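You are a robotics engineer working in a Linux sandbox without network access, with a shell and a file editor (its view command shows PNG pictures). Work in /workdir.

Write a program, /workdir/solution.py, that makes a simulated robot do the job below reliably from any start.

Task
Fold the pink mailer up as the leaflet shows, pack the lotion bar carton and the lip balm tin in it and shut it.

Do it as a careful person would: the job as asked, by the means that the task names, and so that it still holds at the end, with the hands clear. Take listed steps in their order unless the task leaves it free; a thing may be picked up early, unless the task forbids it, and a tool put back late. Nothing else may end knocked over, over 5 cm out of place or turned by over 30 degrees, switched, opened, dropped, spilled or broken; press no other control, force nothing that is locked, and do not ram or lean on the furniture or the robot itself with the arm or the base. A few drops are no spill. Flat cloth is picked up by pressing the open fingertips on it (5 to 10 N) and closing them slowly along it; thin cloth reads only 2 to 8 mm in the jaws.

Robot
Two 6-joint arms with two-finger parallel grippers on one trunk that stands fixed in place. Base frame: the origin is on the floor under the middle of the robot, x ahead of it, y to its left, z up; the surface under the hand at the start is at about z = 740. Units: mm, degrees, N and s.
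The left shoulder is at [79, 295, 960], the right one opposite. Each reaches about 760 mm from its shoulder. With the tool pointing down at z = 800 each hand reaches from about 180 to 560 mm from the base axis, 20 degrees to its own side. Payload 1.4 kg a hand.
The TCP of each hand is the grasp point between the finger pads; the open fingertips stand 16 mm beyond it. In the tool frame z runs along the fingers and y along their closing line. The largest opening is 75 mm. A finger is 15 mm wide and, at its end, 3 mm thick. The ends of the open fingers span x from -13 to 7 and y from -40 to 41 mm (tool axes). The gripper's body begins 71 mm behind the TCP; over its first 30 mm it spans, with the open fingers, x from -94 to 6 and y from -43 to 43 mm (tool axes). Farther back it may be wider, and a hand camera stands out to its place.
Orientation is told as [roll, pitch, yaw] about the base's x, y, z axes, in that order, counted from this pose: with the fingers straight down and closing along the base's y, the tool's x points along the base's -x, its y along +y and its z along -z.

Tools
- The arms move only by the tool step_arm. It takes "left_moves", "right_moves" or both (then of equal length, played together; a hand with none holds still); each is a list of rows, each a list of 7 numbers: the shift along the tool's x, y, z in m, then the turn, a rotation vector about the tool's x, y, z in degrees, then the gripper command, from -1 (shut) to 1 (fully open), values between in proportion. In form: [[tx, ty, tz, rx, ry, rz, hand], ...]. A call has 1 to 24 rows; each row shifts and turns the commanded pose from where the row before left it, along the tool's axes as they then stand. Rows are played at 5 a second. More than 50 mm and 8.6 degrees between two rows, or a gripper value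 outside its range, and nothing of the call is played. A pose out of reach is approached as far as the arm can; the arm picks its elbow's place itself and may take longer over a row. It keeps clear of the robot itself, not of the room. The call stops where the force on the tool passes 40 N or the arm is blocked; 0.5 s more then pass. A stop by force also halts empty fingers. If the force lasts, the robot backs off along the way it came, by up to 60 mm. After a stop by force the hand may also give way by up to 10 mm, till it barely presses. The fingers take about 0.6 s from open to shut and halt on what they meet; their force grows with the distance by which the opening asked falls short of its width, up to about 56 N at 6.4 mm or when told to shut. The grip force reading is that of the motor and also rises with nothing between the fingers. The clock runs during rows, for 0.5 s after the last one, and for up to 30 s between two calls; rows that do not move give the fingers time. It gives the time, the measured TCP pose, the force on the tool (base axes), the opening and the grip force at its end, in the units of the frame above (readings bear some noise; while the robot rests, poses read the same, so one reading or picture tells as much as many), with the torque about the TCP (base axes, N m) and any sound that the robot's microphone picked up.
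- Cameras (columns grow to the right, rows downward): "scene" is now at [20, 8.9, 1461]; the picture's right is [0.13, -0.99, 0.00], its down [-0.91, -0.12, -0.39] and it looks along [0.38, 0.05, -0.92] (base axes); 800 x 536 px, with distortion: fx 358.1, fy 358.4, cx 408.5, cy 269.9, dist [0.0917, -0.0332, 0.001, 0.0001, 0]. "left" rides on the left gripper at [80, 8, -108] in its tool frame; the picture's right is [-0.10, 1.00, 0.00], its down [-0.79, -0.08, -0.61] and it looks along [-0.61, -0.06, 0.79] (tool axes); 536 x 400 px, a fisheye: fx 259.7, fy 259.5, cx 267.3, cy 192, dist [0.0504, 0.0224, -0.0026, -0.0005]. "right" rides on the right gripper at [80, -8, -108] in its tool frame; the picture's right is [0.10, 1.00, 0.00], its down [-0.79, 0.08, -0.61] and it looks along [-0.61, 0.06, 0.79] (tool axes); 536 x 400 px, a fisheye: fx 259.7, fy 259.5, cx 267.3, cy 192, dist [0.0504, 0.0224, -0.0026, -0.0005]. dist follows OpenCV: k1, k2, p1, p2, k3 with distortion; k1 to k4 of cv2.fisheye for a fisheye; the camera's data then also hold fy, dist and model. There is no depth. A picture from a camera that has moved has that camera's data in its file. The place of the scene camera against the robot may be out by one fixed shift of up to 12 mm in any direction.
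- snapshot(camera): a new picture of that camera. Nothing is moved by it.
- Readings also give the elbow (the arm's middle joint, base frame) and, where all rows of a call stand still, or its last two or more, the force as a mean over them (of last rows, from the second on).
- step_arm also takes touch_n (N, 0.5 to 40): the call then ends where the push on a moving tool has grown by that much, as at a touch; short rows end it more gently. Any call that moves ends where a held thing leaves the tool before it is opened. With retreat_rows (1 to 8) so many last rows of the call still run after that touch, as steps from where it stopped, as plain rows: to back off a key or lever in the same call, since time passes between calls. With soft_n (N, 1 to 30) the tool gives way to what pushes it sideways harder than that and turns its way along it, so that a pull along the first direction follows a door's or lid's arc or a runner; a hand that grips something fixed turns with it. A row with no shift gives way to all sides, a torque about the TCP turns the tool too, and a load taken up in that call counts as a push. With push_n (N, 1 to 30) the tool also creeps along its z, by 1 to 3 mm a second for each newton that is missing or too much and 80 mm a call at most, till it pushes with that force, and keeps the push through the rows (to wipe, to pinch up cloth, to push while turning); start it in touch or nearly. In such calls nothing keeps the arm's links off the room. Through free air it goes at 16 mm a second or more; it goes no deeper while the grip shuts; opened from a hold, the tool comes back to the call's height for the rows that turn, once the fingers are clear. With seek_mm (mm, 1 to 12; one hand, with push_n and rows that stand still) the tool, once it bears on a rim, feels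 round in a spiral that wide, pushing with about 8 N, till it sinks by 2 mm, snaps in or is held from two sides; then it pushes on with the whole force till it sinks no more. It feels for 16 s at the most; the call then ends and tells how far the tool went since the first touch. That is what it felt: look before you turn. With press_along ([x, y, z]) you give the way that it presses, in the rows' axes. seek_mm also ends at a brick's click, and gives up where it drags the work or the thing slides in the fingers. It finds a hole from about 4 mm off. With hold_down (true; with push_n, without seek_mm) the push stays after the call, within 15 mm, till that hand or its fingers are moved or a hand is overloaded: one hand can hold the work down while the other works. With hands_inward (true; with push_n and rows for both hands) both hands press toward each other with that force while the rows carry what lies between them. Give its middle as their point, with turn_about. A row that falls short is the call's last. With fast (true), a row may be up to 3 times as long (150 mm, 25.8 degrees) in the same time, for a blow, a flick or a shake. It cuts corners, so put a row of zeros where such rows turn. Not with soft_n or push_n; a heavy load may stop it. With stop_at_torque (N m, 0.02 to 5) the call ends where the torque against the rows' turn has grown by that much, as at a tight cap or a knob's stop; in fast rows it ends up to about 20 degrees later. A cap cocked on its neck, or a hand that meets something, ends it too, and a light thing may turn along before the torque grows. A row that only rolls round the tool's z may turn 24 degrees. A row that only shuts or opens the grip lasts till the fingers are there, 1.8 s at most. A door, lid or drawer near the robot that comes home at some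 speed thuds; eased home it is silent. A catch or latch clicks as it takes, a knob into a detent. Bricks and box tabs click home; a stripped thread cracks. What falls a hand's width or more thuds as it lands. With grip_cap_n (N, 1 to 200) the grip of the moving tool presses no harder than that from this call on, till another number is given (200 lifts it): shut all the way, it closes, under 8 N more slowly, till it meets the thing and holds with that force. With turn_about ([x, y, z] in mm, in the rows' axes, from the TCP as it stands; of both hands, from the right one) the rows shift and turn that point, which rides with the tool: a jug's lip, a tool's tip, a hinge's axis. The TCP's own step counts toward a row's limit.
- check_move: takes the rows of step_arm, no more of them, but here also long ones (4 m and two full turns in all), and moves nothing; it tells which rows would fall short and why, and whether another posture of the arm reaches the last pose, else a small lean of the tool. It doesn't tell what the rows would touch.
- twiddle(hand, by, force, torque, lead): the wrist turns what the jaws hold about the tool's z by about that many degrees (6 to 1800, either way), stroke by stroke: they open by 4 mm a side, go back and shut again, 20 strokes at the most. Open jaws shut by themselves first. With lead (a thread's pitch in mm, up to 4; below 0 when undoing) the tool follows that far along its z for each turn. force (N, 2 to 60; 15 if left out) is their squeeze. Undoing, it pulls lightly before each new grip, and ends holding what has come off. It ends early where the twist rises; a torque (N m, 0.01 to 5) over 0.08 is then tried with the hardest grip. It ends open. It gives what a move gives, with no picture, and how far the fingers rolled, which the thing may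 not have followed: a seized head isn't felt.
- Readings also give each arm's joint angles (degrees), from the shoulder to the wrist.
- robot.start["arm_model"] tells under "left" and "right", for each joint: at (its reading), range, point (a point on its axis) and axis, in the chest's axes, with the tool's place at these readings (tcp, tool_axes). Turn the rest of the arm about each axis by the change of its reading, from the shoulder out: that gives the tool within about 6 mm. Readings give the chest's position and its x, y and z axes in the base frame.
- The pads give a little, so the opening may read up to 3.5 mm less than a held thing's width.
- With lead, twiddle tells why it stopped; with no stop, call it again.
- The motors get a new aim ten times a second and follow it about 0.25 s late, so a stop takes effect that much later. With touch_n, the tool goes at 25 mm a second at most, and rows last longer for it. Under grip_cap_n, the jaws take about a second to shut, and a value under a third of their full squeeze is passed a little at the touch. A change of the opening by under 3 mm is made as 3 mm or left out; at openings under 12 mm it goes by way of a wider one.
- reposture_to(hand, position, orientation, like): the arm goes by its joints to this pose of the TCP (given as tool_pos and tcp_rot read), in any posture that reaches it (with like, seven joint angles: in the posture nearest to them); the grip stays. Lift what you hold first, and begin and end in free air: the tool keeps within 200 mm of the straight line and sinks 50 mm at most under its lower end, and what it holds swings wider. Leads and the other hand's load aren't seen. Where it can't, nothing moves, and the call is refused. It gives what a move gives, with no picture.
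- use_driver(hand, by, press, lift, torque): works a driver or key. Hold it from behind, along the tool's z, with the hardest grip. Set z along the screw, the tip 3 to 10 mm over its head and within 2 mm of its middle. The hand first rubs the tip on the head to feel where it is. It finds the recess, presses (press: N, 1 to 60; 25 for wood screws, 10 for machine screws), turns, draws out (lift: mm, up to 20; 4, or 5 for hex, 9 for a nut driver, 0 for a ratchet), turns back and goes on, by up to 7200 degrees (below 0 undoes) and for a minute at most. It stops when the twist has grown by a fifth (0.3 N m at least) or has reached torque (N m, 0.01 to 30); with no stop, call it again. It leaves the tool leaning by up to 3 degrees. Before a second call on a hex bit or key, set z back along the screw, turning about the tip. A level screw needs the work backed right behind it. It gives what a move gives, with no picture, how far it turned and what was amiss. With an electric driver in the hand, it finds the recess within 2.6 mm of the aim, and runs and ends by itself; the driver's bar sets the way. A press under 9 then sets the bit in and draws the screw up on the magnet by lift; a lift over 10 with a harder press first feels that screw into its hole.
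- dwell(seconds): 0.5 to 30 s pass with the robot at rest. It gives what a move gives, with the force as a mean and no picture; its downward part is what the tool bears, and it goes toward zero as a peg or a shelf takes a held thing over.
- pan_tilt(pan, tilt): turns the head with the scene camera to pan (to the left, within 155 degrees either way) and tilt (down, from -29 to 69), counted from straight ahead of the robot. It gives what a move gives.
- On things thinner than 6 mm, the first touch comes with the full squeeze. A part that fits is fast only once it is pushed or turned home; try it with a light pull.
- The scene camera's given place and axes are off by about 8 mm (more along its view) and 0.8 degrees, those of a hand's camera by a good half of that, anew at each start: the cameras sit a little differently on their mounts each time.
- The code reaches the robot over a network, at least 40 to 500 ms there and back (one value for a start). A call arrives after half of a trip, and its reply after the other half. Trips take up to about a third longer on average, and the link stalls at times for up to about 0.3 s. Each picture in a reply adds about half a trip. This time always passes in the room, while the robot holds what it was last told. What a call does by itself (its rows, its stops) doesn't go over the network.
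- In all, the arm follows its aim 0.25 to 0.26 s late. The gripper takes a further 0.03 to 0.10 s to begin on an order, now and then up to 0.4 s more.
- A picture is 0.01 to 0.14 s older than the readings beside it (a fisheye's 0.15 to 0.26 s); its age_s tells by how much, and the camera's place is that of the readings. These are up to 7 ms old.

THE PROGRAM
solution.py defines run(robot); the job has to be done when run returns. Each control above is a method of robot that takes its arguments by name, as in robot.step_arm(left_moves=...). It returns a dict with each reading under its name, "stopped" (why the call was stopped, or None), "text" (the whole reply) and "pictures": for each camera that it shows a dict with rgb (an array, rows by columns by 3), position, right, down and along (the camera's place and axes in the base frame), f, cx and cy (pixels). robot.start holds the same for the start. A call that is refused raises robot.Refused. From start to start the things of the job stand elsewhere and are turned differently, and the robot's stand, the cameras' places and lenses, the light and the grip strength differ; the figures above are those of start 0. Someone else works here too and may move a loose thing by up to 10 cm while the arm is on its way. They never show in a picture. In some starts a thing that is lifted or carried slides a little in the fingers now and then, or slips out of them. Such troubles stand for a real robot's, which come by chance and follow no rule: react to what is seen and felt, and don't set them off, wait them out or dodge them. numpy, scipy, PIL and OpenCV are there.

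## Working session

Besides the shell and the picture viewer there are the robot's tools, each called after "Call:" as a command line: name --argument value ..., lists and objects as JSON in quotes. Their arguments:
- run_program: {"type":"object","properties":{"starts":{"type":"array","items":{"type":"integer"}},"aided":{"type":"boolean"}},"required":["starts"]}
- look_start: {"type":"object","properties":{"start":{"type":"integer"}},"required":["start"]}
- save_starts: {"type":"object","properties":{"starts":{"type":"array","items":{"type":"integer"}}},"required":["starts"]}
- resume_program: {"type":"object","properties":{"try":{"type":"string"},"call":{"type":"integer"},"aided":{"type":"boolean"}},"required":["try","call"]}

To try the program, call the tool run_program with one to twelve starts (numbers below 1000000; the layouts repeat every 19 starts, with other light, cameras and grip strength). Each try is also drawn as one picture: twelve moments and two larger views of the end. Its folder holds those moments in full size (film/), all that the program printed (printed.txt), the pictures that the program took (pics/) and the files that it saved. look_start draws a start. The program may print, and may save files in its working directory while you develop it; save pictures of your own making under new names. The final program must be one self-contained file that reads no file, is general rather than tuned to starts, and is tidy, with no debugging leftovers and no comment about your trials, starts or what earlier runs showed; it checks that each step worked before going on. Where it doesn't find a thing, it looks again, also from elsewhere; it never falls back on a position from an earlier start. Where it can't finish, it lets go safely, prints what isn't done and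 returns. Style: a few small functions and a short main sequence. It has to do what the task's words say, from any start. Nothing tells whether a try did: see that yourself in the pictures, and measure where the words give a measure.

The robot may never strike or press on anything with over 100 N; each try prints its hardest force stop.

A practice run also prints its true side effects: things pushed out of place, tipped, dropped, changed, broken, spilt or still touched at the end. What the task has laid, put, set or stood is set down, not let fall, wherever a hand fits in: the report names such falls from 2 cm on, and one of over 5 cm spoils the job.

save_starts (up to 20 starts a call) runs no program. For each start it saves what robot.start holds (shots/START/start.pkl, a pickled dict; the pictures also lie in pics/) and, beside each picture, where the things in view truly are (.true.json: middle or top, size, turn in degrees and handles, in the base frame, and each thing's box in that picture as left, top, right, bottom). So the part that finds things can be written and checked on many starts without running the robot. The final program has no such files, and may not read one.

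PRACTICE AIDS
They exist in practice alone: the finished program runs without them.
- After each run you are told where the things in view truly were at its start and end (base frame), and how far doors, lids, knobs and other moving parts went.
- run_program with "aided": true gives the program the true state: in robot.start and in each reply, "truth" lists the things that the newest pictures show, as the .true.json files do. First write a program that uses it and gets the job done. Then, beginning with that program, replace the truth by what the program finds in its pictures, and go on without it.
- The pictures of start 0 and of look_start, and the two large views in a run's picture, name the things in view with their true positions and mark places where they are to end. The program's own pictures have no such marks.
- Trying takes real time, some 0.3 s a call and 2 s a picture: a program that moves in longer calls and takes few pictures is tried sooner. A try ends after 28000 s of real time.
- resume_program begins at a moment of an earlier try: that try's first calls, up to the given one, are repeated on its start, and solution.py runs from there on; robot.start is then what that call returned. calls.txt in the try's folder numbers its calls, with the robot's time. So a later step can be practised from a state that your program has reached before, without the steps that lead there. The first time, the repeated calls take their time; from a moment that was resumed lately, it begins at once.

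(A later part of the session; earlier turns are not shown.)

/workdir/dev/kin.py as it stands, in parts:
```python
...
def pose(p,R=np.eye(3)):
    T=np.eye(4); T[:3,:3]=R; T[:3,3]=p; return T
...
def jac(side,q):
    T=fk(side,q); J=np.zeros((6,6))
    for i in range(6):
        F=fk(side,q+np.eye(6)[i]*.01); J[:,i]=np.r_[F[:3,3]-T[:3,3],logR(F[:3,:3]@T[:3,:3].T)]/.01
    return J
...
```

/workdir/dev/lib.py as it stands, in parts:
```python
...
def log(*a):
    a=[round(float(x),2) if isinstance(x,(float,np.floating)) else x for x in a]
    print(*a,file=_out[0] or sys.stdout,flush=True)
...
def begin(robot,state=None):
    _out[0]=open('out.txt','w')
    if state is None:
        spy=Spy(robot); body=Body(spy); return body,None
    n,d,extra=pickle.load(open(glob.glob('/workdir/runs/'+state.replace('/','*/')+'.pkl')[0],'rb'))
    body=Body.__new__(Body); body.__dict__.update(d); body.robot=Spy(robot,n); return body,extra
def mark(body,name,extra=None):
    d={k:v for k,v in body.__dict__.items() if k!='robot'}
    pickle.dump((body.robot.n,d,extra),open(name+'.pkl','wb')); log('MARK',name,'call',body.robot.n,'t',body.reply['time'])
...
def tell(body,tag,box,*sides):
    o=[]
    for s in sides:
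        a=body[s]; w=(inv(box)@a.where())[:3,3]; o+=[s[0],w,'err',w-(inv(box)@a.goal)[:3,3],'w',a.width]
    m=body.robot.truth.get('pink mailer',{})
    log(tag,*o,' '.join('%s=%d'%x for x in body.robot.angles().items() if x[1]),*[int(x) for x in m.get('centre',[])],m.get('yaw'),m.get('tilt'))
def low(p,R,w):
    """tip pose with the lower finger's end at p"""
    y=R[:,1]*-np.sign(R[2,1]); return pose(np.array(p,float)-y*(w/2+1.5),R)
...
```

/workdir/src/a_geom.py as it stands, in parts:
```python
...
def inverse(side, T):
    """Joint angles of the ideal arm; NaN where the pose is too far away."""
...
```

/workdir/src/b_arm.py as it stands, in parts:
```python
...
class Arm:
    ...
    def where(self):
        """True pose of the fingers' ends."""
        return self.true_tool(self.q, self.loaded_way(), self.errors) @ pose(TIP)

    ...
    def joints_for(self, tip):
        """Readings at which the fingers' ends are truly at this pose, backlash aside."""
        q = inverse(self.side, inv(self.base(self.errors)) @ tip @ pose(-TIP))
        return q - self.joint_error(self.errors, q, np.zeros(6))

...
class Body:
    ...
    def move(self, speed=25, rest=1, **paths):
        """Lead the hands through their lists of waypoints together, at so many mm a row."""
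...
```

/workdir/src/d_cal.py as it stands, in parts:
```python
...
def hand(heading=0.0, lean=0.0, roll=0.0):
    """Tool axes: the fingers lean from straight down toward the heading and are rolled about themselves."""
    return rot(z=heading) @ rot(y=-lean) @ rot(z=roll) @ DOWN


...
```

```bash
cd /workdir; cp solution.py dev/exp_crease.py; cat > solution.py <<'E'
import sys; sys.path.insert(0,'/workdir/dev')
from lib import *
import kin
def run(robot):
    body,M=begin(robot,'013/held'); np.set_printoptions(precision=2)
    a=body['left']; R=hand(-20,5,30); P=pose([400,340,742],R); D=[]
    body.move(left=[Way(pose([400,340,790],R),0)]); body.move(left=[Way(P),Way(P,0,(0,0,-16))],speed=6)
    for f in ((0,0),(4,0),(8,0),(0,0),(-4,0),(-8,0),(0,0),(0,4),(0,8),(0,0),(0,-4),(0,-8),(0,0)):
        body.move(left=Way(P,0,(*f,-16)),rest=4); r=body.reply
        J=kin.jac('left',a.q); J[:3]*=180/np.pi/1000
        t=J.T@np.r_[r['left_mean force'],r['left_moment']]; d=a.q-inverse('left',a.sent); D.append((d,t)); log(f,d,t,r['left_mean force'],(a.where()-P)[:3,3])
    D=np.array(D); log([np.polyfit(np.radians(D[:,0,j]),D[:,1,j],1)[0].round(1) for j in range(6)])
    body.move(left=[Way(P),Way(pose([400,340,800],R))])
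    R=rot(y=-6)@hand(-90,20,0); w=70
    W=lambda x,z,g=0:Way(M@low([x-2.5,68,z],R,w),w,M[:3,:3]@(g,0,0))
    body.move(left=[W(-120,50),W(-120,8)])
    for x,z in ((-120,8),(-120,1),(-120,-6),(-114,-6),(-108,-6),(-102,-6),(-102,0),(-100,10),(-96,20),(-90,30)):
        body.move(left=W(x,z),speed=3); tell(body,(x,z),M,'left'); log('     ',a.joints_for(a.where())-a.joints_for(a.goal),a.way)
    mark(body,'a',M)
E
```

```text
(no output)
```

Call:
resume_program --try "013_start3" --call 56 --aided true

```text
start 3: the program ran to its end; ended at 150 s after 27 calls; force stops 0; side effects: mailer is still touched; picture: runs/014_start3/film.png
truly, at the start (base frame, mm): pink mailer middle [383.0, 40.0, 741.0], turned -87.0 degrees; lotion bar carton middle [511.0, 355.0, 749.0], turned -98.0 degrees; pink mailer inside top [387.0, 40.0, 743.0], turned -87.0 degrees; lip balm tin middle [510.0, -287.0, 748.0], turned -111.0 degrees; pink mailer right inner wall middle [392.0, -146.0, 741.0], turned to -0.0 degrees (shut 90.0, open 0.0); pink mailer left inner wall middle [375.0, 225.0, 741.0], turned to -0.0 degrees (shut 90.0, open 0.0); pink mailer right wall top middle [390.0, -113.0, 741.0], turned to -0.0 degrees (shut 90.0, open 0.0); pink mailer left wall top middle [376.0, 192.0, 741.0], turned to -0.0 degrees (shut 90.0, open 0.0); pink mailer right front ear middle [308.0, -72.0, 741.0], turned to -0.0 degrees (shut 90.0, open 0.0); pink mailer right outer wall middle [389.0, -79.0, 741.0], turned to -0.0 degrees (shut 90.0, open 0.0)
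truly, at the end (base frame, mm): pink mailer middle [367.0, 40.0, 741.0], turned -88.0 degrees; lotion bar carton middle [511.0, 355.0, 749.0], turned -98.0 degrees; pink mailer inside top [371.0, 41.0, 743.0], turned -88.0 degrees; lip balm tin middle [510.0, -287.0, 748.0], turned -111.0 degrees; pink mailer right outer wall middle [372.0, -78.0, 742.0], turned to 0.0 degrees (shut 90.0, open 0.0); pink mailer right back ear middle [452.0, -63.0, 742.0], turned to 0.0 degrees (shut 90.0, open 0.0); pink mailer left front ear middle [282.0, 144.0, 742.0], turned to 0.0 degrees (shut 90.0, open 0.0); pink mailer right wall top middle [374.0, -112.0, 742.0], turned to -0.0 degrees (shut 90.0, open 0.0); pink mailer front wall middle [286.0, 37.0, 742.0], turned to 1.1 degrees (shut 90.0, open 0.0); pink mailer left outer wall middle [362.0, 159.0, 742.0], turned to -0.0 degrees (shut 90.0, open 0.0); pink mailer right inner wall middle [375.0, -145.0, 742.0], turned to -0.0 degrees (shut 90.0, open 0.0); pink mailer back wall middle [449.0, 44.0, 741.0], turned to 0.0 degrees (shut 90.0, open 0.0); pink mailer right front ear middle [291.0, -70.0, 742.0], turned to 0.0 degrees (shut 90.0, open 0.0); pink mailer left wall top middle [361.0, 193.0, 742.0], turned to -0.0 degrees (shut 90.0, open 0.0); pink mailer right lid wing middle [534.0, -52.0, 742.0], turned to 0.0 degrees (shut 90.0, open 0.0); pink mailer left inner wall middle [359.0, 226.0, 742.0], turned to -0.0 degrees (shut 90.0, open 0.0)
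truly, parts that move: pink mailer right inner wall turns from 90 (shut) to 0 (open) degrees: -0 at the start, -0 to -0 on the way, -0 at the end; pink mailer left inner wall turns from 90 (shut) to 0 (open) degrees: -0 at the start, -0 to -0 on the way, -0 at the end; pink mailer right wall top turns from 90 (shut) to 0 (open) degrees: -0 at the start, -0 to -0 on the way, -0 at the end; pink mailer left wall top turns from 90 (shut) to 0 (open) degrees: -0 at the start, -0 to -0 on the way, -0 at the end; pink mailer right front ear turns from 90 (shut) to 0 (open) degrees: -0 at the start, -0 to -0 on the way, 0 at the end; pink mailer right outer wall turns from 90 (shut) to 0 (open) degrees: -0 at the start, -0 to -0 on the way, 0 at the end; pink mailer left outer wall turns from 90 (shut) to 0 (open) degrees: -0 at the start, -0 to -0 on the way, -0 at the end; pink mailer left front ear turns from 90 (shut) to 0 (open) degrees: -0 at the start, -0 to -0 on the way, 0 at the end
```

```bash
cd /workdir; cat runs/014*/out.txt
```

```text
(0, 0) [-0.23 -4.66 -1.87  3.44 -1.29 -0.01] [-0.13 -5.94 -2.72  0.79 -0.21  0.01] [-0.35, 0.55, 19.06] [-0.9   0.63 -0.52]
(4, 0) [-0.22 -3.98 -0.81  9.18 -0.98 -0.18] [-0.27 -5.21 -1.2   1.74 -0.21  0.05] [-4.04, 0.65, 19.29] [ 0.56  0.31 -0.41]
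(8, 0) [-0.19 -3.34  0.32 14.88 -0.66 -0.33] [-0.23 -4.01  1.11  3.08 -0.14  0.  ] [-9.59, 0.41, 19.1] [ 1.83 -0.3  -0.3 ]
(0, 0) [-0.23 -4.57 -2.02  3.61 -1.3  -0.01] [-0.12 -6.36 -2.97  0.78 -0.31  0.1 ] [-0.18, 0.3, 20.21] [-0.82  0.63 -0.54]
(-4, 0) [-0.19 -5.27 -3.08 -1.81 -1.54  0.2 ] [-0.01 -6.86 -4.17  0.01 -0.37  0.09] [2.88, 0.16, 19.75] [-3.64  0.64 -0.39]
(-8, 0) [-0.21 -5.66 -4.28 -6.99 -1.93  0.36] [-0.07 -7.51 -5.31 -0.64 -0.38  0.09] [5.55, 0.45, 20.01] [-7.56  0.68 -1.41]
(0, 0) [-0.16 -4.41 -2.31  3.95 -1.22  0.06] [-0.22 -6.78 -3.7   0.42 -0.26  0.04] [1.59, 0.81, 20.51] [-0.74  0.23 -0.46]
(0, 4) [ 0.45 -4.35 -2.13  4.41 -5.14  1.02] [ 0.84 -6.36 -3.07  0.75 -0.86  0.19] [0.55, -2.4, 20.11] [-0.63  0.67 -0.7 ]
(0, 8) [ 1.41 -4.26 -2.04  4.94 -8.95  2.03] [ 1.96 -6.05 -2.61  0.95 -1.48  0.35] [-0.18, -5.81, 19.68] [-0.32  1.73 -0.83]
(0, 0) [-0.15 -4.47 -2.13  3.74 -1.11  0.07] [-0.2  -6.64 -3.17  0.76 -0.32  0.04] [0.06, 0.67, 20.95] [-0.92  0.4  -0.72]
(0, -4) [-1.04 -4.44 -2.42  3.35  2.5  -0.88] [-1.31 -6.58 -3.23  0.7   0.31 -0.1 ] [0.09, 3.97, 20.6] [-0.85 -1.21 -0.65]
(0, -8) [-1.96 -4.59 -2.41  2.71  6.42 -1.95] [-2.44 -6.87 -3.69  0.47  0.95 -0.26] [0.78, 7.4, 20.91] [-1.12 -2.17 -0.5 ]
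(0, 0) [-0.18 -4.42 -2.27  3.93 -1.12  0.03] [-0.11 -5.96 -2.7   0.82 -0.31  0.08] [-0.4, 0.3, 19.14] [-0.96  0.74 -0.54]
[np.float64(76.1), np.float64(78.6), np.float64(80.0), np.float64(9.6), np.float64(9.0), np.float64(8.8)]
(-120, 8) l [-86.07  67.84  11.49] err [ 0.13 -0.16 -0.32] w 70.1  367 40 741 -87.0 0
      [-0.1   0.19 -0.21  0.14 -0.1   0.38] [ 1.    1.    1.   -1.   -0.69 -0.03]
(-120, 1) l [-85.69  67.2    5.78] err [ 0.51 -0.8   0.96] w 70.1  367 40 741 -87.0 0
      [-0.03 -0.09 -0.23  0.25 -0.07  0.29] [ 1.    1.    1.   -1.   -0.64  0.13]
(-120, -6) l [-85.61  67.39   1.31] err [ 0.59 -0.61  3.5 ] w 69.9  367 40 741 -87.0 0
      [-0.08 -0.7  -0.3   0.94 -0.08  0.25] [ 1.    1.    1.   -1.   -0.59  0.29]
(-114, -6) l [-85.51  67.03   1.79] err [-5.31 -0.97  3.98] w 69.8  367 40 741 -87.0 0
      [ 0.5  -1.1  -0.04  1.68 -0.44  0.46] [-1.  1. -1.  1. -1. -1.]
(-108, -6) l [-85.19  67.11   2.4 ] err [-10.99  -0.89   4.59] w 69.4  367 40 741 -87.0 0
      [ 0.76 -1.44  0.08  2.68 -1.08  0.86] [-1.  1. -1.  1. -1. -1.]
(-102, -6) l [-84.51  67.29   3.07] err [-16.31  -0.71   5.25] w 69.4  367 40 741 -87.0 0
      [ 0.91 -1.62 -0.09  4.03 -1.78  1.17] [-1.  1. -1.  1. -1. -1.]
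(-102, 0) l [-76.68  66.92   4.96] err [-8.48 -1.08  1.14] w 70.1  367 40 741 -87.0 0
      [ 0.28 -0.43 -0.11  1.75 -1.4   0.63] [-1. -1. -1.  1. -1. -1.]
(-100, 10) l [-73.23  66.97  11.63] err [-7.03 -1.03 -2.18] w 70.1 F=1 367 40 741 -88.0 0
      [ 0.2   0.2   0.27  0.39 -1.33  0.02] [-1. -1. -1.  1. -1. -1.]
(-96, 20) l [-66.21  65.    22.34] err [-4.01 -3.   -1.48] w 70.1 F=1 367 40 741 -88.0 0
      [ 0.22  0.17  0.25 -0.34 -1.14 -0.01] [-1. -1. -1.  1. -1. -1.]
(-90, 30) l [-59.99  65.22  31.71] err [-3.79 -2.78 -2.1 ] w 70.1 F=1 367 40 741 -88.0 0
      [ 0.26  0.29  0.26 -0.41 -0.97 -0.  ] [-1. -1. -1.  1. -1. -1.]
MARK a call 83 t 150.2
```

```bash
cd /workdir; ls; ls src dev runs; wc -l src/*.py dev/*.py; cat src/a_geom.py src/b_arm.py
```

```text
dev
pics
runs
shots
solution.py
src
start0
dev:
__pycache__
bot0.py
cal0.py
exp_crease.py
fr0.py
kin.py
lib.py
obs3.pkl
rect.png
sheet.py
tips0.py
vis0.py

runs:
002_start3
003_start1
003_start3
004_start3
005_start3
006_start3
007_start3
008_start3
009_start3
010_start3
011_start3
012_start3
013_start3
014_start3

src:
a_geom.py
b_arm.py
c_view.py
d_cal.py
   96 src/a_geom.py
  190 src/b_arm.py
  152 src/c_view.py
   73 src/d_cal.py
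   34 dev/bot0.py
   30 dev/cal0.py
   27 dev/exp_crease.py
   19 dev/fr0.py
   66 dev/kin.py
   63 dev/lib.py
   14 dev/sheet.py
   24 dev/tips0.py
   39 dev/vis0.py
  827 total
import cv2
import numpy as np
from scipy.ndimage import map_coordinates
from scipy.optimize import least_squares
from scipy.spatial.transform import Rotation

inv, norm = np.linalg.inv, np.linalg.norm

# ---------------------------------------------------------------- geometry (mm, degrees)

TABLE = 740.0
SIDE = {"left": 1, "right": -1}
OTHER = {"left": "right", "right": "left"}
DOWN = np.diag([-1.0, 1.0, -1.0])
TIP = np.array([2.0, 0.0, 16.0])  # middle of the fingers' ends in the tool frame
LIMITS = np.array([[-148, 173], [-88, 118], [2, 175], [-88, 88], [2, 178], [-118, 118.0]])


def rot(x=0.0, y=0.0, z=0.0):
    """Matrix of a rotation vector."""
    return cv2.Rodrigues(np.radians([float(x), float(y), float(z)]))[0]


def rotvec(R):
    return Rotation.from_matrix(R[:3, :3]).as_rotvec(degrees=True)


def pose(p=(0, 0, 0), R=np.eye(3)):
    T = np.eye(4)
    T[:3, :3], T[:3, 3] = R, p
    return T


def twist(x):
    return pose(x[:3], rot(*x[3:6]))


def apply(T, points):
    return np.asarray(points, float) @ T[:3, :3].T + T[:3, 3]


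def between(A, B, t):
    turn = rot(*(t * rotvec(inv(A) @ B)))
    return pose(A[:3, 3] * (1 - t) + B[:3, 3] * t, A[:3, :3] @ turn)


def unit(v):
    return v / (norm(v, axis=-1, keepdims=True) + 1e-12)


def sin(a):
    return np.sin(np.radians(a))


def cos(a):
    return np.cos(np.radians(a))


def atan2(y, x):
    return np.degrees(np.arctan2(y, x))


def forward(side, q):
    """TCP pose of the ideal arm."""
    s = SIDE[side]
    yaw = rot(z=-s * q[0])
    pitch = rot(y=q[1] + q[2] + q[3] - 180)
    wrist = (rot(y=q[1]) @ [0, 0, 264] + rot(y=q[1] + q[2] - 90) @ [245, 0, 60]
             + pitch @ [0, 0, -74] + [20, 0, 0])
    R = yaw @ pitch @ rot(x=s * (q[4] - 90)) @ rot(z=s * q[5]) @ DOWN
    return pose([60, 300 * s, 960] + yaw @ wrist + R @ [44, 0, 166.3], R)


def inverse(side, T):
    """Joint angles of the ideal arm; NaN where the pose is too far away."""
    s = SIDE[side]
    wrist = apply(T, [-44, 0, -166.3]) - [60, 300 * s, 960]
    yaw = atan2(wrist[1], wrist[0])
    R = rot(z=-yaw) @ T[:3, :3] @ DOWN
    pitch, roll = atan2(R[0, 2], R[2, 2]), atan2(-R[1, 2], np.hypot(R[1, 0], R[1, 1]))
    x, _, z = rot(z=-yaw) @ wrist - [20, 0, 0] - rot(y=pitch) @ [0, 0, -74]
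    fore = np.hypot(245, 60)
    c = (x * x + z * z - 264 ** 2 - fore ** 2) / (2 * 264 * fore)
    if abs(c) > 1:
        return np.full(6, np.nan)
    bend = np.degrees(np.arccos(c))
    q2 = atan2(x, z) - atan2(fore * sin(bend), 264 + fore * c)
    q3 = bend + atan2(60, 245)
    return np.array([-s * yaw, q2, q3, pitch + 180 - q2 - q3, 90 + s * roll, s * atan2(R[1, 0], R[1, 1])])


def weight_torque(q):
    """Rough torque (N m) that the arm's own weight puts on each joint."""
    wrist = -1.2 * sin(q[1] + q[2] + q[3] - 180)
    elbow = 4.9 * sin(q[1] + q[2] - 13.8) + wrist
    return np.array([0, 8.3 * sin(q[1]) + elbow, elbow, wrist, 0, 0])


# ---------------------------------------------------------------- arms

class Failed(Exception):
    """A step could not be done."""


class Arm:
    """One arm: what it was told, what it reads, and how its true pose differs from that."""

    STIFFNESS = np.radians([80, 80, 80, 10, 10, 10])  # N m per degree
    # errors: 4 joint offsets, 6 of the base, 6 of the camera's mount, 3 of flex, 2 of backlash
    USUAL = np.r_[np.zeros(16), 0.05, 0.0, 0.4, 0.18, 0.05]
    SPREAD = np.r_[1, 1, 4, 4, 10, 10, 8, 1, 1, 2, 4, 4, 4, 0.5, 0.5, 3, 0.04, 0.05, 0.3, 0.1, 0.05]

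    def __init__(self, side, start):
        self.side = side
        self.errors = self.USUAL.copy()
        self.drag = np.ones(6)    # friction of each joint, against the usual
        self.droop = np.zeros(6)  # where each joint rests, against its command
        self.way = np.zeros(6)    # the way each joint last went, -1 to 1
        self.force = np.zeros(3)
        self.opening = 75.0
        self.read(start)
        self.sent = self.reading
        self.mount = inv(self.reading) @ camera_pose(start["pictures"][side])
        self.goal = self.where()

    def read(self, reply):
        R = Rotation.from_euler("xyz", reply[self.side + "_tcp_rot"], degrees=True).as_matrix()
        self.reading = pose(reply[self.side + "_tool_pos"], R @ DOWN)
        self.q = inverse(self.side, self.reading)
        self.width = reply[self.side + "_grip_width"]

    def base(self, errors):
        foot = pose([60, 300 * SIDE[self.side], 960])
        return foot @ twist(errors[4:10]) @ inv(foot)

    @staticmethod
    def joint_error(errors, q, way):
        return (np.r_[0, errors[:4], 0] + np.r_[0, errors[16:19], 0, 0] * weight_torque(q)
                - np.r_[errors[19:21], 0, 0, 0, 0] * way + np.r_[0, 0, 0, 0, 0, errors[21]])

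    def true_tool(self, q, way, errors):
        return self.base(errors) @ forward(self.side, q + self.joint_error(errors, q, way))

    def loaded_way(self):
        return np.tanh(5 * (inverse(self.side, self.sent) - self.q))

    def where(self):
        """True pose of the fingers' ends."""
        return self.true_tool(self.q, self.loaded_way(), self.errors) @ pose(TIP)

    def camera(self):
        return self.where() @ pose(-TIP) @ self.mount @ twist(self.errors[10:16])

    def joints_for(self, tip):
        """Readings at which the fingers' ends are truly at this pose, backlash aside."""
        q = inverse(self.side, inv(self.base(self.errors)) @ tip @ pose(-TIP))
        return q - self.joint_error(self.errors, q, np.zeros(6))

    def reaches(self, tip, margin=4):
        q = self.joints_for(tip)
        return bool(np.all(q > LIMITS[:, 0] + margin) and np.all(q < LIMITS[:, 1] - margin) and q[2] > 24)

    @staticmethod
    def usual_friction(q):
        return np.array([0.27, 0.15, 0.25, 0.55, 0.7, 0.52]) + [0, 0.125, 0.13, 0.35, 0, 0] * abs(weight_torque(q))

    def give(self, q, force):
        """Joint offsets that make the soft joints press with this force at the fingers' ends."""
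        if not np.any(force):
            return np.zeros(6)
        here = apply(forward(self.side, q), TIP)
        levers = np.array([apply(forward(self.side, q + d), TIP) - here for d in np.eye(6) * 0.1])
        return levers @ force / np.radians(100) / self.STIFFNESS

    def row(self, tip, force, opening, trim=0):
        """The row that takes the fingers' ends to a true pose, friction allowed for."""
        q = self.joints_for(tip)
        if np.isnan(q).any():
            raise Failed("a pose is out of the %s arm's reach" % self.side)
        self.way = np.clip(self.way + (q - self.joints_for(self.goal)) / 0.12, -1, 1)
        lead = 0.92 * self.drag * self.usual_friction(q) + np.r_[self.errors[19:21], 0, 0, 0, 0]
        aim = q + lead * self.way - self.droop + self.give(q, force) + trim
        self.goal, self.force, self.opening = tip, force, opening
        return forward(self.side, np.clip(aim, LIMITS[:, 0] + 0.5, LIMITS[:, 1] - 0.5))


Arm.USUAL = np.r_[Arm.USUAL, 0]
Arm.SPREAD = np.r_[1, 1, 4, 4, 10, 10, 8, 1, 1, 2, 4, 4, 4, 0.5, 0.5, 0.5, 0.04, 0.05, 0.3, 0.1, 0.05, 3]


class Body:
    """Both arms and the cameras."""

    def __init__(self, robot):
        self.robot = robot
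        self.arms = {side: Arm(side, robot.start) for side in SIDE}
        self.head = np.eye(4)  # error of the scene camera's given pose
        self.sounds = ""

    def __getitem__(self, side):
        return self.arms[side]

    def take(self, reply):
        for arm in self.arms.values():
            arm.read(reply)
        self.reply = reply
        self.sounds += " ".join(line for line in reply["text"].splitlines() if "click" in line)

    def reposture(self, side, tool):
        """Go to a TCP pose by the joints; afterwards the commanded pose is known exactly."""
        angles = Rotation.from_matrix(tool[:3, :3] @ DOWN).as_euler("xyz", degrees=True)
        self.take(self.robot.reposture_to(hand=side, position=tool[:3, 3].tolist(), orientation=angles.tolist()))
        arm = self[side]
        arm.sent, arm.force = tool, np.zeros(3)
        arm.way, arm.goal = arm.loaded_way(), arm.where()

    def play(self, aims, **options):
        """Send commanded poses: a list of {side: (pose, opening)}."""
        rows = {side: [] for side in aims[0]}
        for aim in aims:
            steps = [inv(self[side].sent) @ T for side, (T, _) in aim.items()]
            parts = 1 + int(max(max(norm(D[:3, 3]) / 48, norm(rotvec(D)) / 8.3) for D in steps))
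            for side, (T, opening) in aim.items():
                arm, start = self[side], self[side].sent
                for k in range(1, parts + 1):
                    D = inv(arm.sent) @ between(start, T, k / parts)
                    rows[side].append(np.r_[D[:3, 3] / 1000, rotvec(D), np.clip(opening / 37.5 - 1, -1, 1)].tolist())
                    arm.sent = arm.sent @ D
        for k in range(0, len(rows[side]), 24):
            self.take(self.robot.step_arm(**{s + "_moves": r[k:k + 24] for s, r in rows.items()}, **options))
            if self.reply["stopped"]:
                raise Failed("a move was stopped: %s" % self.reply["stopped"])

    def move(self, speed=25, rest=1, **paths):
        """Lead the hands through their lists of waypoints together, at so many mm a row."""
        paths = {side: p if isinstance(p, list) else [p] for side, p in paths.items()}
        aims = []
        for k in range(max(map(len, paths.values()))):
            legs = {}
            for side, path in paths.items():
                arm, to = self[side], path[min(k, len(path) - 1)]
                legs[side] = Way(arm.goal, arm.opening, arm.force), to
            count = int(np.ceil(max(a.rows_to(b, speed) for a, b in legs.values())))
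            for t in np.arange(1, count + 1) / count:
                points = {side: a.toward(b, t) for side, (a, b) in legs.items()}
                aims.append({side: (self[side].row(p.tip, p.force, p.opening), p.opening) for side, p in points.items()})
        self.play(aims + aims[-1:] * rest)

    def settle(self, *sides, within=0.7, tries=4):
        """Work off what friction leaves between the goal and the readings (in free air)."""
        trims = {side: np.zeros(6) for side in sides}
        for _ in range(tries):
            aim = {}
            for side in sides:
                arm = self[side]
                if norm((arm.where() - arm.goal)[:3, 3]) > within:
                    miss = arm.joints_for(arm.goal) - arm.joints_for(arm.where())
                    off = abs(miss) > [0.05, 0.05, 0.06, 0.1, 0.12, 0.3]
                    back = off & (miss * arm.way <= 0)
                    trims[side] = np.where(back, 0, trims[side] + off * (abs(arm.way) == 1) * np.clip(miss, -1, 1))
                    arm.way = np.where(off, np.sign(miss), arm.way)
                    aim[side] = arm.row(arm.goal, arm.force, arm.opening, trims[side]), arm.opening
            if not aim:
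                return
            self.play([aim] * 2)

    def look(self, camera):
        data = self.robot.snapshot(camera=camera)["pictures"][camera]
        return View(data, camera_pose(data) @ self.head if camera == "scene" else self[camera].camera())


class Way:
    """A waypoint: true pose of the fingers' ends, their opening, and the force that they press with."""

    def __init__(self, tip, opening=None, force=(0, 0, 0)):
        self.tip, self.opening, self.force = tip, opening, np.array(force, float)

    def rows_to(self, other, speed):
        D = inv(self.tip) @ other.tip
        gap = 0 if other.opening is None else abs(other.opening - self.opening)
        return max(1, norm(D[:3, 3]) / speed, norm(rotvec(D)) / min(7, 1 + speed / 2),
                   norm(other.force - self.force) / 3, gap / 25)

    def toward(self, other, t):
        opening = self.opening if other.opening is None else self.opening + t * (other.opening - self.opening)
        return Way(between(self.tip, other.tip, t), opening, self.force + t * (other.force - self.force))
```

```bash
cd /workdir; cat src/c_view.py src/d_cal.py dev/lib.py dev/sheet.py; cat solution.py
```

```text
# ---------------------------------------------------------------- pictures

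def camera_pose(data):
    axes = np.array([data["right"], data["down"], data["along"]]).T
    return pose(data["position"], Rotation.from_matrix(axes).as_matrix())


class View:
    """A picture with its lens and the pose of its camera."""

    def __init__(self, data, camera):
        self.data, self.camera = data, camera
        self.rgb = cv2.GaussianBlur(np.asarray(data["rgb"], np.float32), (0, 0), 0.8)
        self.pink = (self.rgb[..., 0] - self.rgb[..., 1]) / (self.rgb[..., 0] + 25)
        self.light = self.rgb.max(-1)

    def project(self, points, camera=None):
        x, y, z = np.moveaxis(apply(inv(self.camera if camera is None else camera), points), -1, 0)
        k = self.data["dist"]
        if self.data["model"] == "fisheye":
            r = np.hypot(x, y) + 1e-9
            t = np.arctan2(r, z)
            s = t * np.polyval([k[3], k[2], k[1], k[0], 1], np.minimum(t * t, 2.6)) / r
            a, b = x * s, y * s
        else:
            x, y = x / z, y / z
            r2 = x * x + y * y
            s = np.polyval([k[4], k[1], k[0], 1], np.minimum(r2, 2.5))
            a = x * s + 2 * k[2] * x * y + k[3] * (r2 + 2 * x * x)
            b = y * s + 2 * k[3] * x * y + k[2] * (r2 + 2 * y * y)
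        return np.stack([self.data["f"] * a + self.data["cx"], self.data["fy"] * b + self.data["cy"]], -1)


def sample(image, pixels):
    return map_coordinates(image, [pixels[..., 1], pixels[..., 0]], order=1, cval=np.nan)


# Half of the flat blank's outline. x runs from the front wall to the lid, y to the left.
OUTLINE = [
    [(268, 0), (268, 53), (266.5, 60.7), (262.1, 67.1), (255.7, 71.5), (248, 73), (214, 73)],
    [(206.5, 79), (186.5, 130.5), (157, 130.5), (147, 124), (138, 116.5), (126.5, 104), (118.5, 92), (115, 82)],
    [(111, 87), (109, 109), (94.5, 133.5), (60, 133.5)], [(53.5, 137), (53.5, 148)],
    [(49.5, 152), (46.5, 215.5), (12, 215.5)], [(-12, 215.5), (-46.5, 215.5), (-49.5, 152)],
    [(-53.5, 148), (-53.5, 137)], [(-60, 133.5), (-94.5, 133.5), (-109, 109), (-111, 87)],
    [(-112, 84), (-112, 13)]]


def outline_points():
    """Points along the flat blank's edge and their outward normals."""
    points, normals = [], []
    for line in map(np.array, OUTLINE):
        for a, b in zip(line, line[1:]):
            count, along = max(1, int(norm(b - a) / 5)), unit(b - a)
            for t in (np.arange(count) + 0.5) / count:
                for s in (1, -1):
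                    points.append([*(a + t * (b - a)) * [1, s], 2.5])
                    normals.append([along[1], -s * along[0], 0])
    return np.array(points), np.array(normals)


def outline_edges(view, blank, reach):
    """Where the picture shows the flat blank's edge: model points, their pixels, the edge's normals there."""
    points, normals = outline_points()
    at, out, along = (view.project(apply(blank, points + d)) for d in (0, normals, np.cross([0, 0, 1], normals)))
    across = unit((along - at)[:, ::-1] * [1, -1])
    across *= np.sign((across * (out - at)).sum(1))[:, None]
    steps = np.arange(-reach - 3, reach + 3.1, 0.5)
    lines = at[:, None] + across[:, None] * steps[:, None]
    pink, light = sample(view.pink, lines), np.nan_to_num(sample(view.light, lines))
    clear = np.minimum(light[:, :-12], light[:, 12:]) > 0.4 * np.percentile(light, 85)
    drop = np.nan_to_num((pink[:, 3:-9] - pink[:, 9:-3]) * clear)
    near = abs(np.arange(drop.shape[1]) - drop.argmax(1)[:, None]) < 6
    weights = np.maximum(drop - 0.5 * drop.max(1)[:, None], 0) * near
    shift = weights @ steps[6:-6] / (weights.sum(1) + 1e-9)
    seen = drop.max(1) > 0.035
    return apply(blank, points[seen]), (at + across * shift[:, None])[seen], across[seen]


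def edge_misses(view, edges, camera):
    points, pixels, across = edges
    return ((view.project(points, camera) - pixels) * across).sum(1)


def lock_on_blank(view, blank, reaches=(40, 25, 15, 8, 4, 3)):
    """Correct the view's camera pose by the flat blank's outline; gives the edges, or None if they don't fit."""
    for reach in reaches:
        edges = outline_edges(view, blank, reach)
        fit = least_squares(lambda x: np.r_[edge_misses(view, edges, view.camera @ twist(x)), 0.05 * x],
                            np.zeros(6), loss="cauchy", f_scale=reach / 5)
        view.camera = view.camera @ twist(fit.x)
    return edges if (abs(fit.fun[:-6]) < 0.7).sum() > max(50, 0.6 * len(edges[0])) else None


def top_view(view, height, x=(130, 800), y=(-560, 560), step=2.0):
    """The picture as a map of the level plane at this height, and the place of each of its cells."""
    grid = np.stack(np.meshgrid(np.arange(*x, step), np.arange(*y, step), [height], indexing="ij"), -1)[:, :, 0]
    pixels = view.project(grid).astype(np.float32)
    return cv2.remap(view.rgb, pixels[..., 0], pixels[..., 1], cv2.INTER_LINEAR), grid


def find_blank(view):
    """Pose of the flat blank in a scene picture, or None."""
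    image, grid = top_view(view, TABLE + 3, x=(-120, 900), y=(-600, 600), step=4.0)
    pink = np.clip((image[..., 0] - image[..., 1]) / (image[..., 0] + 25), 0, 0.25)
    half = np.concatenate(OUTLINE)
    shape = np.r_[half, half[::-1] * [1, -1]]
    best = 0.5, None
    for yaw in range(-180, 180, 3):
        stencil = np.zeros((141, 141), np.float32)
        corners = shape @ rot(z=yaw)[:2, :2].T / 4 + 70
        cv2.fillPoly(stencil, [np.round(corners[:, ::-1] * 16).astype(np.int32)], 1, shift=4)
        _, score, _, (col, row) = cv2.minMaxLoc(cv2.matchTemplate(pink, stencil, cv2.TM_CCOEFF_NORMED))
        if score > best[0]:
            best = score, pose([*grid[row + 70, col + 70, :2], TABLE], rot(z=yaw))
    blank = best[1]
    if blank is None:
        return None
    for reach in (8, 4, 3):
        points, pixels, across = outline_edges(view, blank, reach)
        local = apply(inv(blank), points)
        fit = least_squares(lambda x: edge_misses(view, (apply(blank @ slide(x), local), pixels, across), None),
                            np.zeros(3), loss="cauchy", f_scale=reach / 3)
        blank = blank @ slide(fit.x)
    return blank


def slide(x):
    """A shift and a turn on the table."""
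    return pose([x[0], x[1], 0], rot(z=x[2]))


FINGER_ENDS = np.array([[6.5, -38.4, 16], [6.5, 38.4, 16]])


def finger_end_pixels(views, mount):
    """Where a hand's camera shows the ends of its open fingers."""
    image = np.percentile([v.rgb[..., 0] for v in views], 70, axis=0)
    found = []
    for end in FINGER_ENDS:
        at, behind = views[0].project([end, end - [4, 0, 20]], mount)
        along = unit(at - behind)
        across = along[::-1] * [-1, 1]
        a, b = np.meshgrid(np.arange(-45, 35, 0.25), np.arange(-35, 35, 0.25), indexing="ij")
        patch = sample(image, at + a[..., None] * along + b[..., None] * across)
        dark = patch < np.percentile(patch, [2, 65]).mean()
        labels = cv2.connectedComponents(dark.astype(np.uint8))[1]
        finger = labels == np.bincount(labels[0][dark[0]]).argmax()
        top = a[finger & (finger.sum(1) >= 8)[:, None]].max()
        found.append(at + top * along + b[finger & (a > top - 5)].mean() * across)
    return np.array(found)


# ---------------------------------------------------------------- getting ready

def parked(side):
    return pose([300, 400 * SIDE[side], 930], DOWN)


def hand(heading=0.0, lean=0.0, roll=0.0):
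    """Tool axes: the fingers lean from straight down toward the heading and are rolled about themselves."""
    return rot(z=heading) @ rot(y=-lean) @ rot(z=roll) @ DOWN


def locate_blank(body):
    """Find the flat blank with the scene camera, and correct that camera by it."""
    for pan, tilt in ((0, 62), (0, 50), (20, 60), (-20, 60)):
        body.take(body.robot.pan_tilt(pan=pan, tilt=tilt))
        view = body.look("scene")
        blank = find_blank(view)
        given = view.camera
        if blank is not None and lock_on_blank(view, blank, (6, 4, 3)):
            body.head = body.head @ inv(given) @ view.camera
            return blank
    raise Failed("the flat mailer was not found")


# Poses for the left hand to see the blank from: place against the blank's middle, heading, lean, roll.
SURVEY = [((40, 130, 130), -40, 10, 0), ((60, 150, 70), -80, 35, -10), ((20, 110, 60), -90, 40, 60),
          ((90, 60, 70), -90, 25, 85), ((110, 30, 110), -50, 0, 50), ((70, -30, 70), 20, 20, -30),
          ((20, -70, 90), -45, 25, -25), ((-20, -20, 60), -60, 0, -50), ((-30, 40, 70), -20, 30, -65),
          ((30, 20, 120), -75, 15, 0), ((100, 90, 60), -30, 20, 20), ((40, 60, 50), -130, 20, 80)]


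def calibrate(body, side, blank):
    """Learn an arm's errors from its camera's views of the flat blank."""
    arm, s = body[side], SIDE[side]
    shots, rests = [], []
    for (x, y, z), heading, lean, roll in SURVEY:
        tip = pose(blank[:3, 3] + [x, s * y, z], hand(s * heading, lean, s * roll))
        if not arm.reaches(tip, 8):
            continue
        body.move(**{side: Way(tip, 75)}, speed=35, rest=3)
        rests.append((arm.q - inverse(side, arm.sent), arm.way * arm.usual_friction(arm.q), abs(arm.way) == 1))
        view = body.look(side)
        edges = lock_on_blank(view, blank)
        if edges:
            shots.append((view, edges, arm.q, arm.loaded_way()))
            if len(shots) in (1, 3):
                fit_errors(arm, shots)
    if len(shots) < 5:
        raise Failed("the %s hand's camera did not see the mailer well enough" % side)
    fit = fit_errors(arm, shots, finger_end_pixels([shot[0] for shot in shots], arm.mount))
    lag, friction, valid = map(np.array, zip(*rests))
    for j in range(6):
        def misses(x):
            return np.r_[((x[0] - x[1] * friction[:, j] - lag[:, j]) * valid[:, j]), 0.5 * x[0], 0.3 * (x[1] - 1)]
        arm.droop[j], arm.drag[j] = least_squares(misses, [0, 1], loss="soft_l1", f_scale=0.15).x
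    log(side, len(shots), np.median(abs(fit.fun)), arm.errors, arm.droop, arm.drag)  # DEV
    body.move(**{side: Way(parked(side))}, speed=40, rest=0)


def fit_errors(arm, shots, ends=None):
    def misses(errors):
        mount = arm.mount @ twist(errors[10:16])
        parts = [edge_misses(view, edges, arm.true_tool(q, way, errors) @ mount) for view, edges, q, way in shots]
        parts = [0.35 * np.concatenate(parts) * trusted, (errors - arm.USUAL) / arm.SPREAD]
        if ends is not None:
            parts.append(3 * (shots[0][0].project(FINGER_ENDS, mount) - ends).ravel())
        return np.concatenate(parts)
    trusted = np.concatenate([abs(edge_misses(view, edges, None)) < 1 for view, edges, _, _ in shots])
    fit = least_squares(misses, arm.errors, x_scale=arm.SPREAD, max_nfev=12)
    arm.errors = fit.x
    return fit
"""dev loader: all of src plus helpers"""
import glob,pickle,sys,os,time
for _f in sorted(glob.glob('/workdir/src/*.py')): exec(compile(open(_f).read(),_f,'exec'))
np.set_printoptions(precision=1,suppress=True,linewidth=170)
_out=[None]
def log(*a):
    a=[round(float(x),2) if isinstance(x,(float,np.floating)) else x for x in a]
    print(*a,file=_out[0] or sys.stdout,flush=True)
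SHORT={'front wall':'F','back wall':'B','lid':'lid','tuck flap':'tuck'}
for _s in SIDE:
    for _a,_b in (('front ear','fe'),('back ear','be'),('outer wall','o'),('wall top','t'),('inner wall','i'),('lid wing','w')): SHORT[_s+' '+_a]=_s[0].upper()+_b
class Spy:
    """records calls, truth and pictures"""
    def __init__(s,robot,n=0):
        s.r=robot; s.start=robot.start; s.Refused=robot.Refused; s.n=n; s.truth={}; s.seen=set(); s.note(robot.start); s.k=0
    def note(s,r):
        if 'truth' in r:
            s.seen=set()
            for t in r['truth']:
                n=t['name'].replace('pink mailer ',''); n=SHORT.get(n,n); s.truth[n]=t; s.seen.add(n)
    def __getattr__(s,name):
        def call(**k):
            s.n+=1; r=getattr(s.r,name)(**k); s.note(r)
            for l in r['text'].splitlines():
                if any(w in l for w in ('sound','click','thud','heard','short','reach')): log('  TEXT',l)
            return r
        return call
    def angles(s): return {n:round(s.truth[n]['now']) for n in SHORT.values() if n in s.seen}
def begin(robot,state=None):
    _out[0]=open('out.txt','w')
    if state is None:
        spy=Spy(robot); body=Body(spy); return body,None
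    n,d,extra=pickle.load(open(glob.glob('/workdir/runs/'+state.replace('/','*/')+'.pkl')[0],'rb'))
    body=Body.__new__(Body); body.__dict__.update(d); body.robot=Spy(robot,n); return body,extra
def mark(body,name,extra=None):
    d={k:v for k,v in body.__dict__.items() if k!='robot'}
    pickle.dump((body.robot.n,d,extra),open(name+'.pkl','wb')); log('MARK',name,'call',body.robot.n,'t',body.reply['time'])
def shot(body,tag,cams=('scene',),box=None):
    A={}
    for c in cams:
        v=body.look(c); body.robot.k+=1; A.update(body.robot.angles())
        pickle.dump((v.data,v.camera,box,{n:body.robot.truth[n] for n in body.robot.seen},{s:(body[s].where(),body[s].width,body[s].q) for s in SIDE}),open('v%03d_%s_%s.pkl'%(body.robot.k,tag,c),'wb'))
    m=body.robot.truth.get('pink mailer',{})
    log(tag,' '.join('%s=%d'%x for x in A.items() if x[1]),m.get('centre'),m.get('yaw'),m.get('tilt'))
def tell(body,tag,box,*sides):
    o=[]
    for s in sides:
        a=body[s]; w=(inv(box)@a.where())[:3,3]; o+=[s[0],w,'err',w-(inv(box)@a.goal)[:3,3],'w',a.width]
    m=body.robot.truth.get('pink mailer',{})
    log(tag,*o,' '.join('%s=%d'%x for x in body.robot.angles().items() if x[1]),*[int(x) for x in m.get('centre',[])],m.get('yaw'),m.get('tilt'))
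def low(p,R,w):
    """tip pose with the lower finger's end at p"""
    y=R[:,1]*-np.sign(R[2,1]); return pose(np.array(p,float)-y*(w/2+1.5),R)
def track_flat(body,side,blank):
    view=body.look(side)
    for reach in (25,12,6,3):
        points, pixels, across = outline_edges(view, blank, reach)
        local = apply(inv(blank), points)
        fit = least_squares(lambda x: edge_misses(view, (apply(blank @ slide(x), local), pixels, across), None), np.zeros(3), loss="cauchy", f_scale=reach / 4)
        blank = blank @ slide(fit.x)
    return blank
def true_box(body):
    m=body.robot.truth['pink mailer']; return pose([*m['centre'][:2],740],rot(z=m['yaw']+90))
"""sheet.py RUN [pattern] [cols]: contact sheet of saved views"""
import sys; sys.path.insert(0,'/workdir/dev')
from lib import *
import re
d=glob.glob('/workdir/runs/%s*'%sys.argv[1])[0]; pat=sys.argv[2] if len(sys.argv)>2 else ''; cols=int(sys.argv[3]) if len(sys.argv)>3 else 4
o=[]; W,H=(400,300) if cols>3 else (536,400)
for f in sorted(glob.glob(d+'/v*.pkl')):
    if not re.search(pat,os.path.basename(f)): continue
    data,cam,box,*_=pickle.load(open(f,'rb')); im=data['rgb']
    if 'scene' in f:
        x,y=View(data,cam).project(apply(box,[20,0,40]) if box is not None else [400,0,780]).astype(int); im=im[max(0,y-90):y+90,x-120:x+120]
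    im=cv2.resize(im,(W,H),interpolation=cv2.INTER_CUBIC); cv2.putText(im,os.path.basename(f)[1:-4],(3,14),0,.5,(0,0,255),1); o.append(im)
while len(o)%cols: o.append(o[0]*0)
cv2.imwrite('/tmp/a.png',np.vstack([np.hstack(o[i:i+cols]) for i in range(0,len(o),cols)])[...,::-1])
import sys; sys.path.insert(0,'/workdir/dev')
from lib import *
import kin
def run(robot):
    body,M=begin(robot,'013/held'); np.set_printoptions(precision=2)
    a=body['left']; R=hand(-20,5,30); P=pose([400,340,742],R); D=[]
    body.move(left=[Way(pose([400,340,790],R),0)]); body.move(left=[Way(P),Way(P,0,(0,0,-16))],speed=6)
    for f in ((0,0),(4,0),(8,0),(0,0),(-4,0),(-8,0),(0,0),(0,4),(0,8),(0,0),(0,-4),(0,-8),(0,0)):
        body.move(left=Way(P,0,(*f,-16)),rest=4); r=body.reply
        J=kin.jac('left',a.q); J[:3]*=180/np.pi/1000
        t=J.T@np.r_[r['left_mean force'],r['left_moment']]; d=a.q-inverse('left',a.sent); D.append((d,t)); log(f,d,t,r['left_mean force'],(a.where()-P)[:3,3])
    D=np.array(D); log([np.polyfit(np.radians(D[:,0,j]),D[:,1,j],1)[0].round(1) for j in range(6)])
    body.move(left=[Way(P),Way(pose([400,340,800],R))])
    R=rot(y=-6)@hand(-90,20,0); w=70
    W=lambda x,z,g=0:Way(M@low([x-2.5,68,z],R,w),w,M[:3,:3]@(g,0,0))
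    body.move(left=[W(-120,50),W(-120,8)])
    for x,z in ((-120,8),(-120,1),(-120,-6),(-114,-6),(-108,-6),(-102,-6),(-102,0),(-100,10),(-96,20),(-90,30)):
        body.move(left=W(x,z),speed=3); tell(body,(x,z),M,'left'); log('     ',a.joints_for(a.where())-a.joints_for(a.goal),a.way)
    mark(body,'a',M)
```

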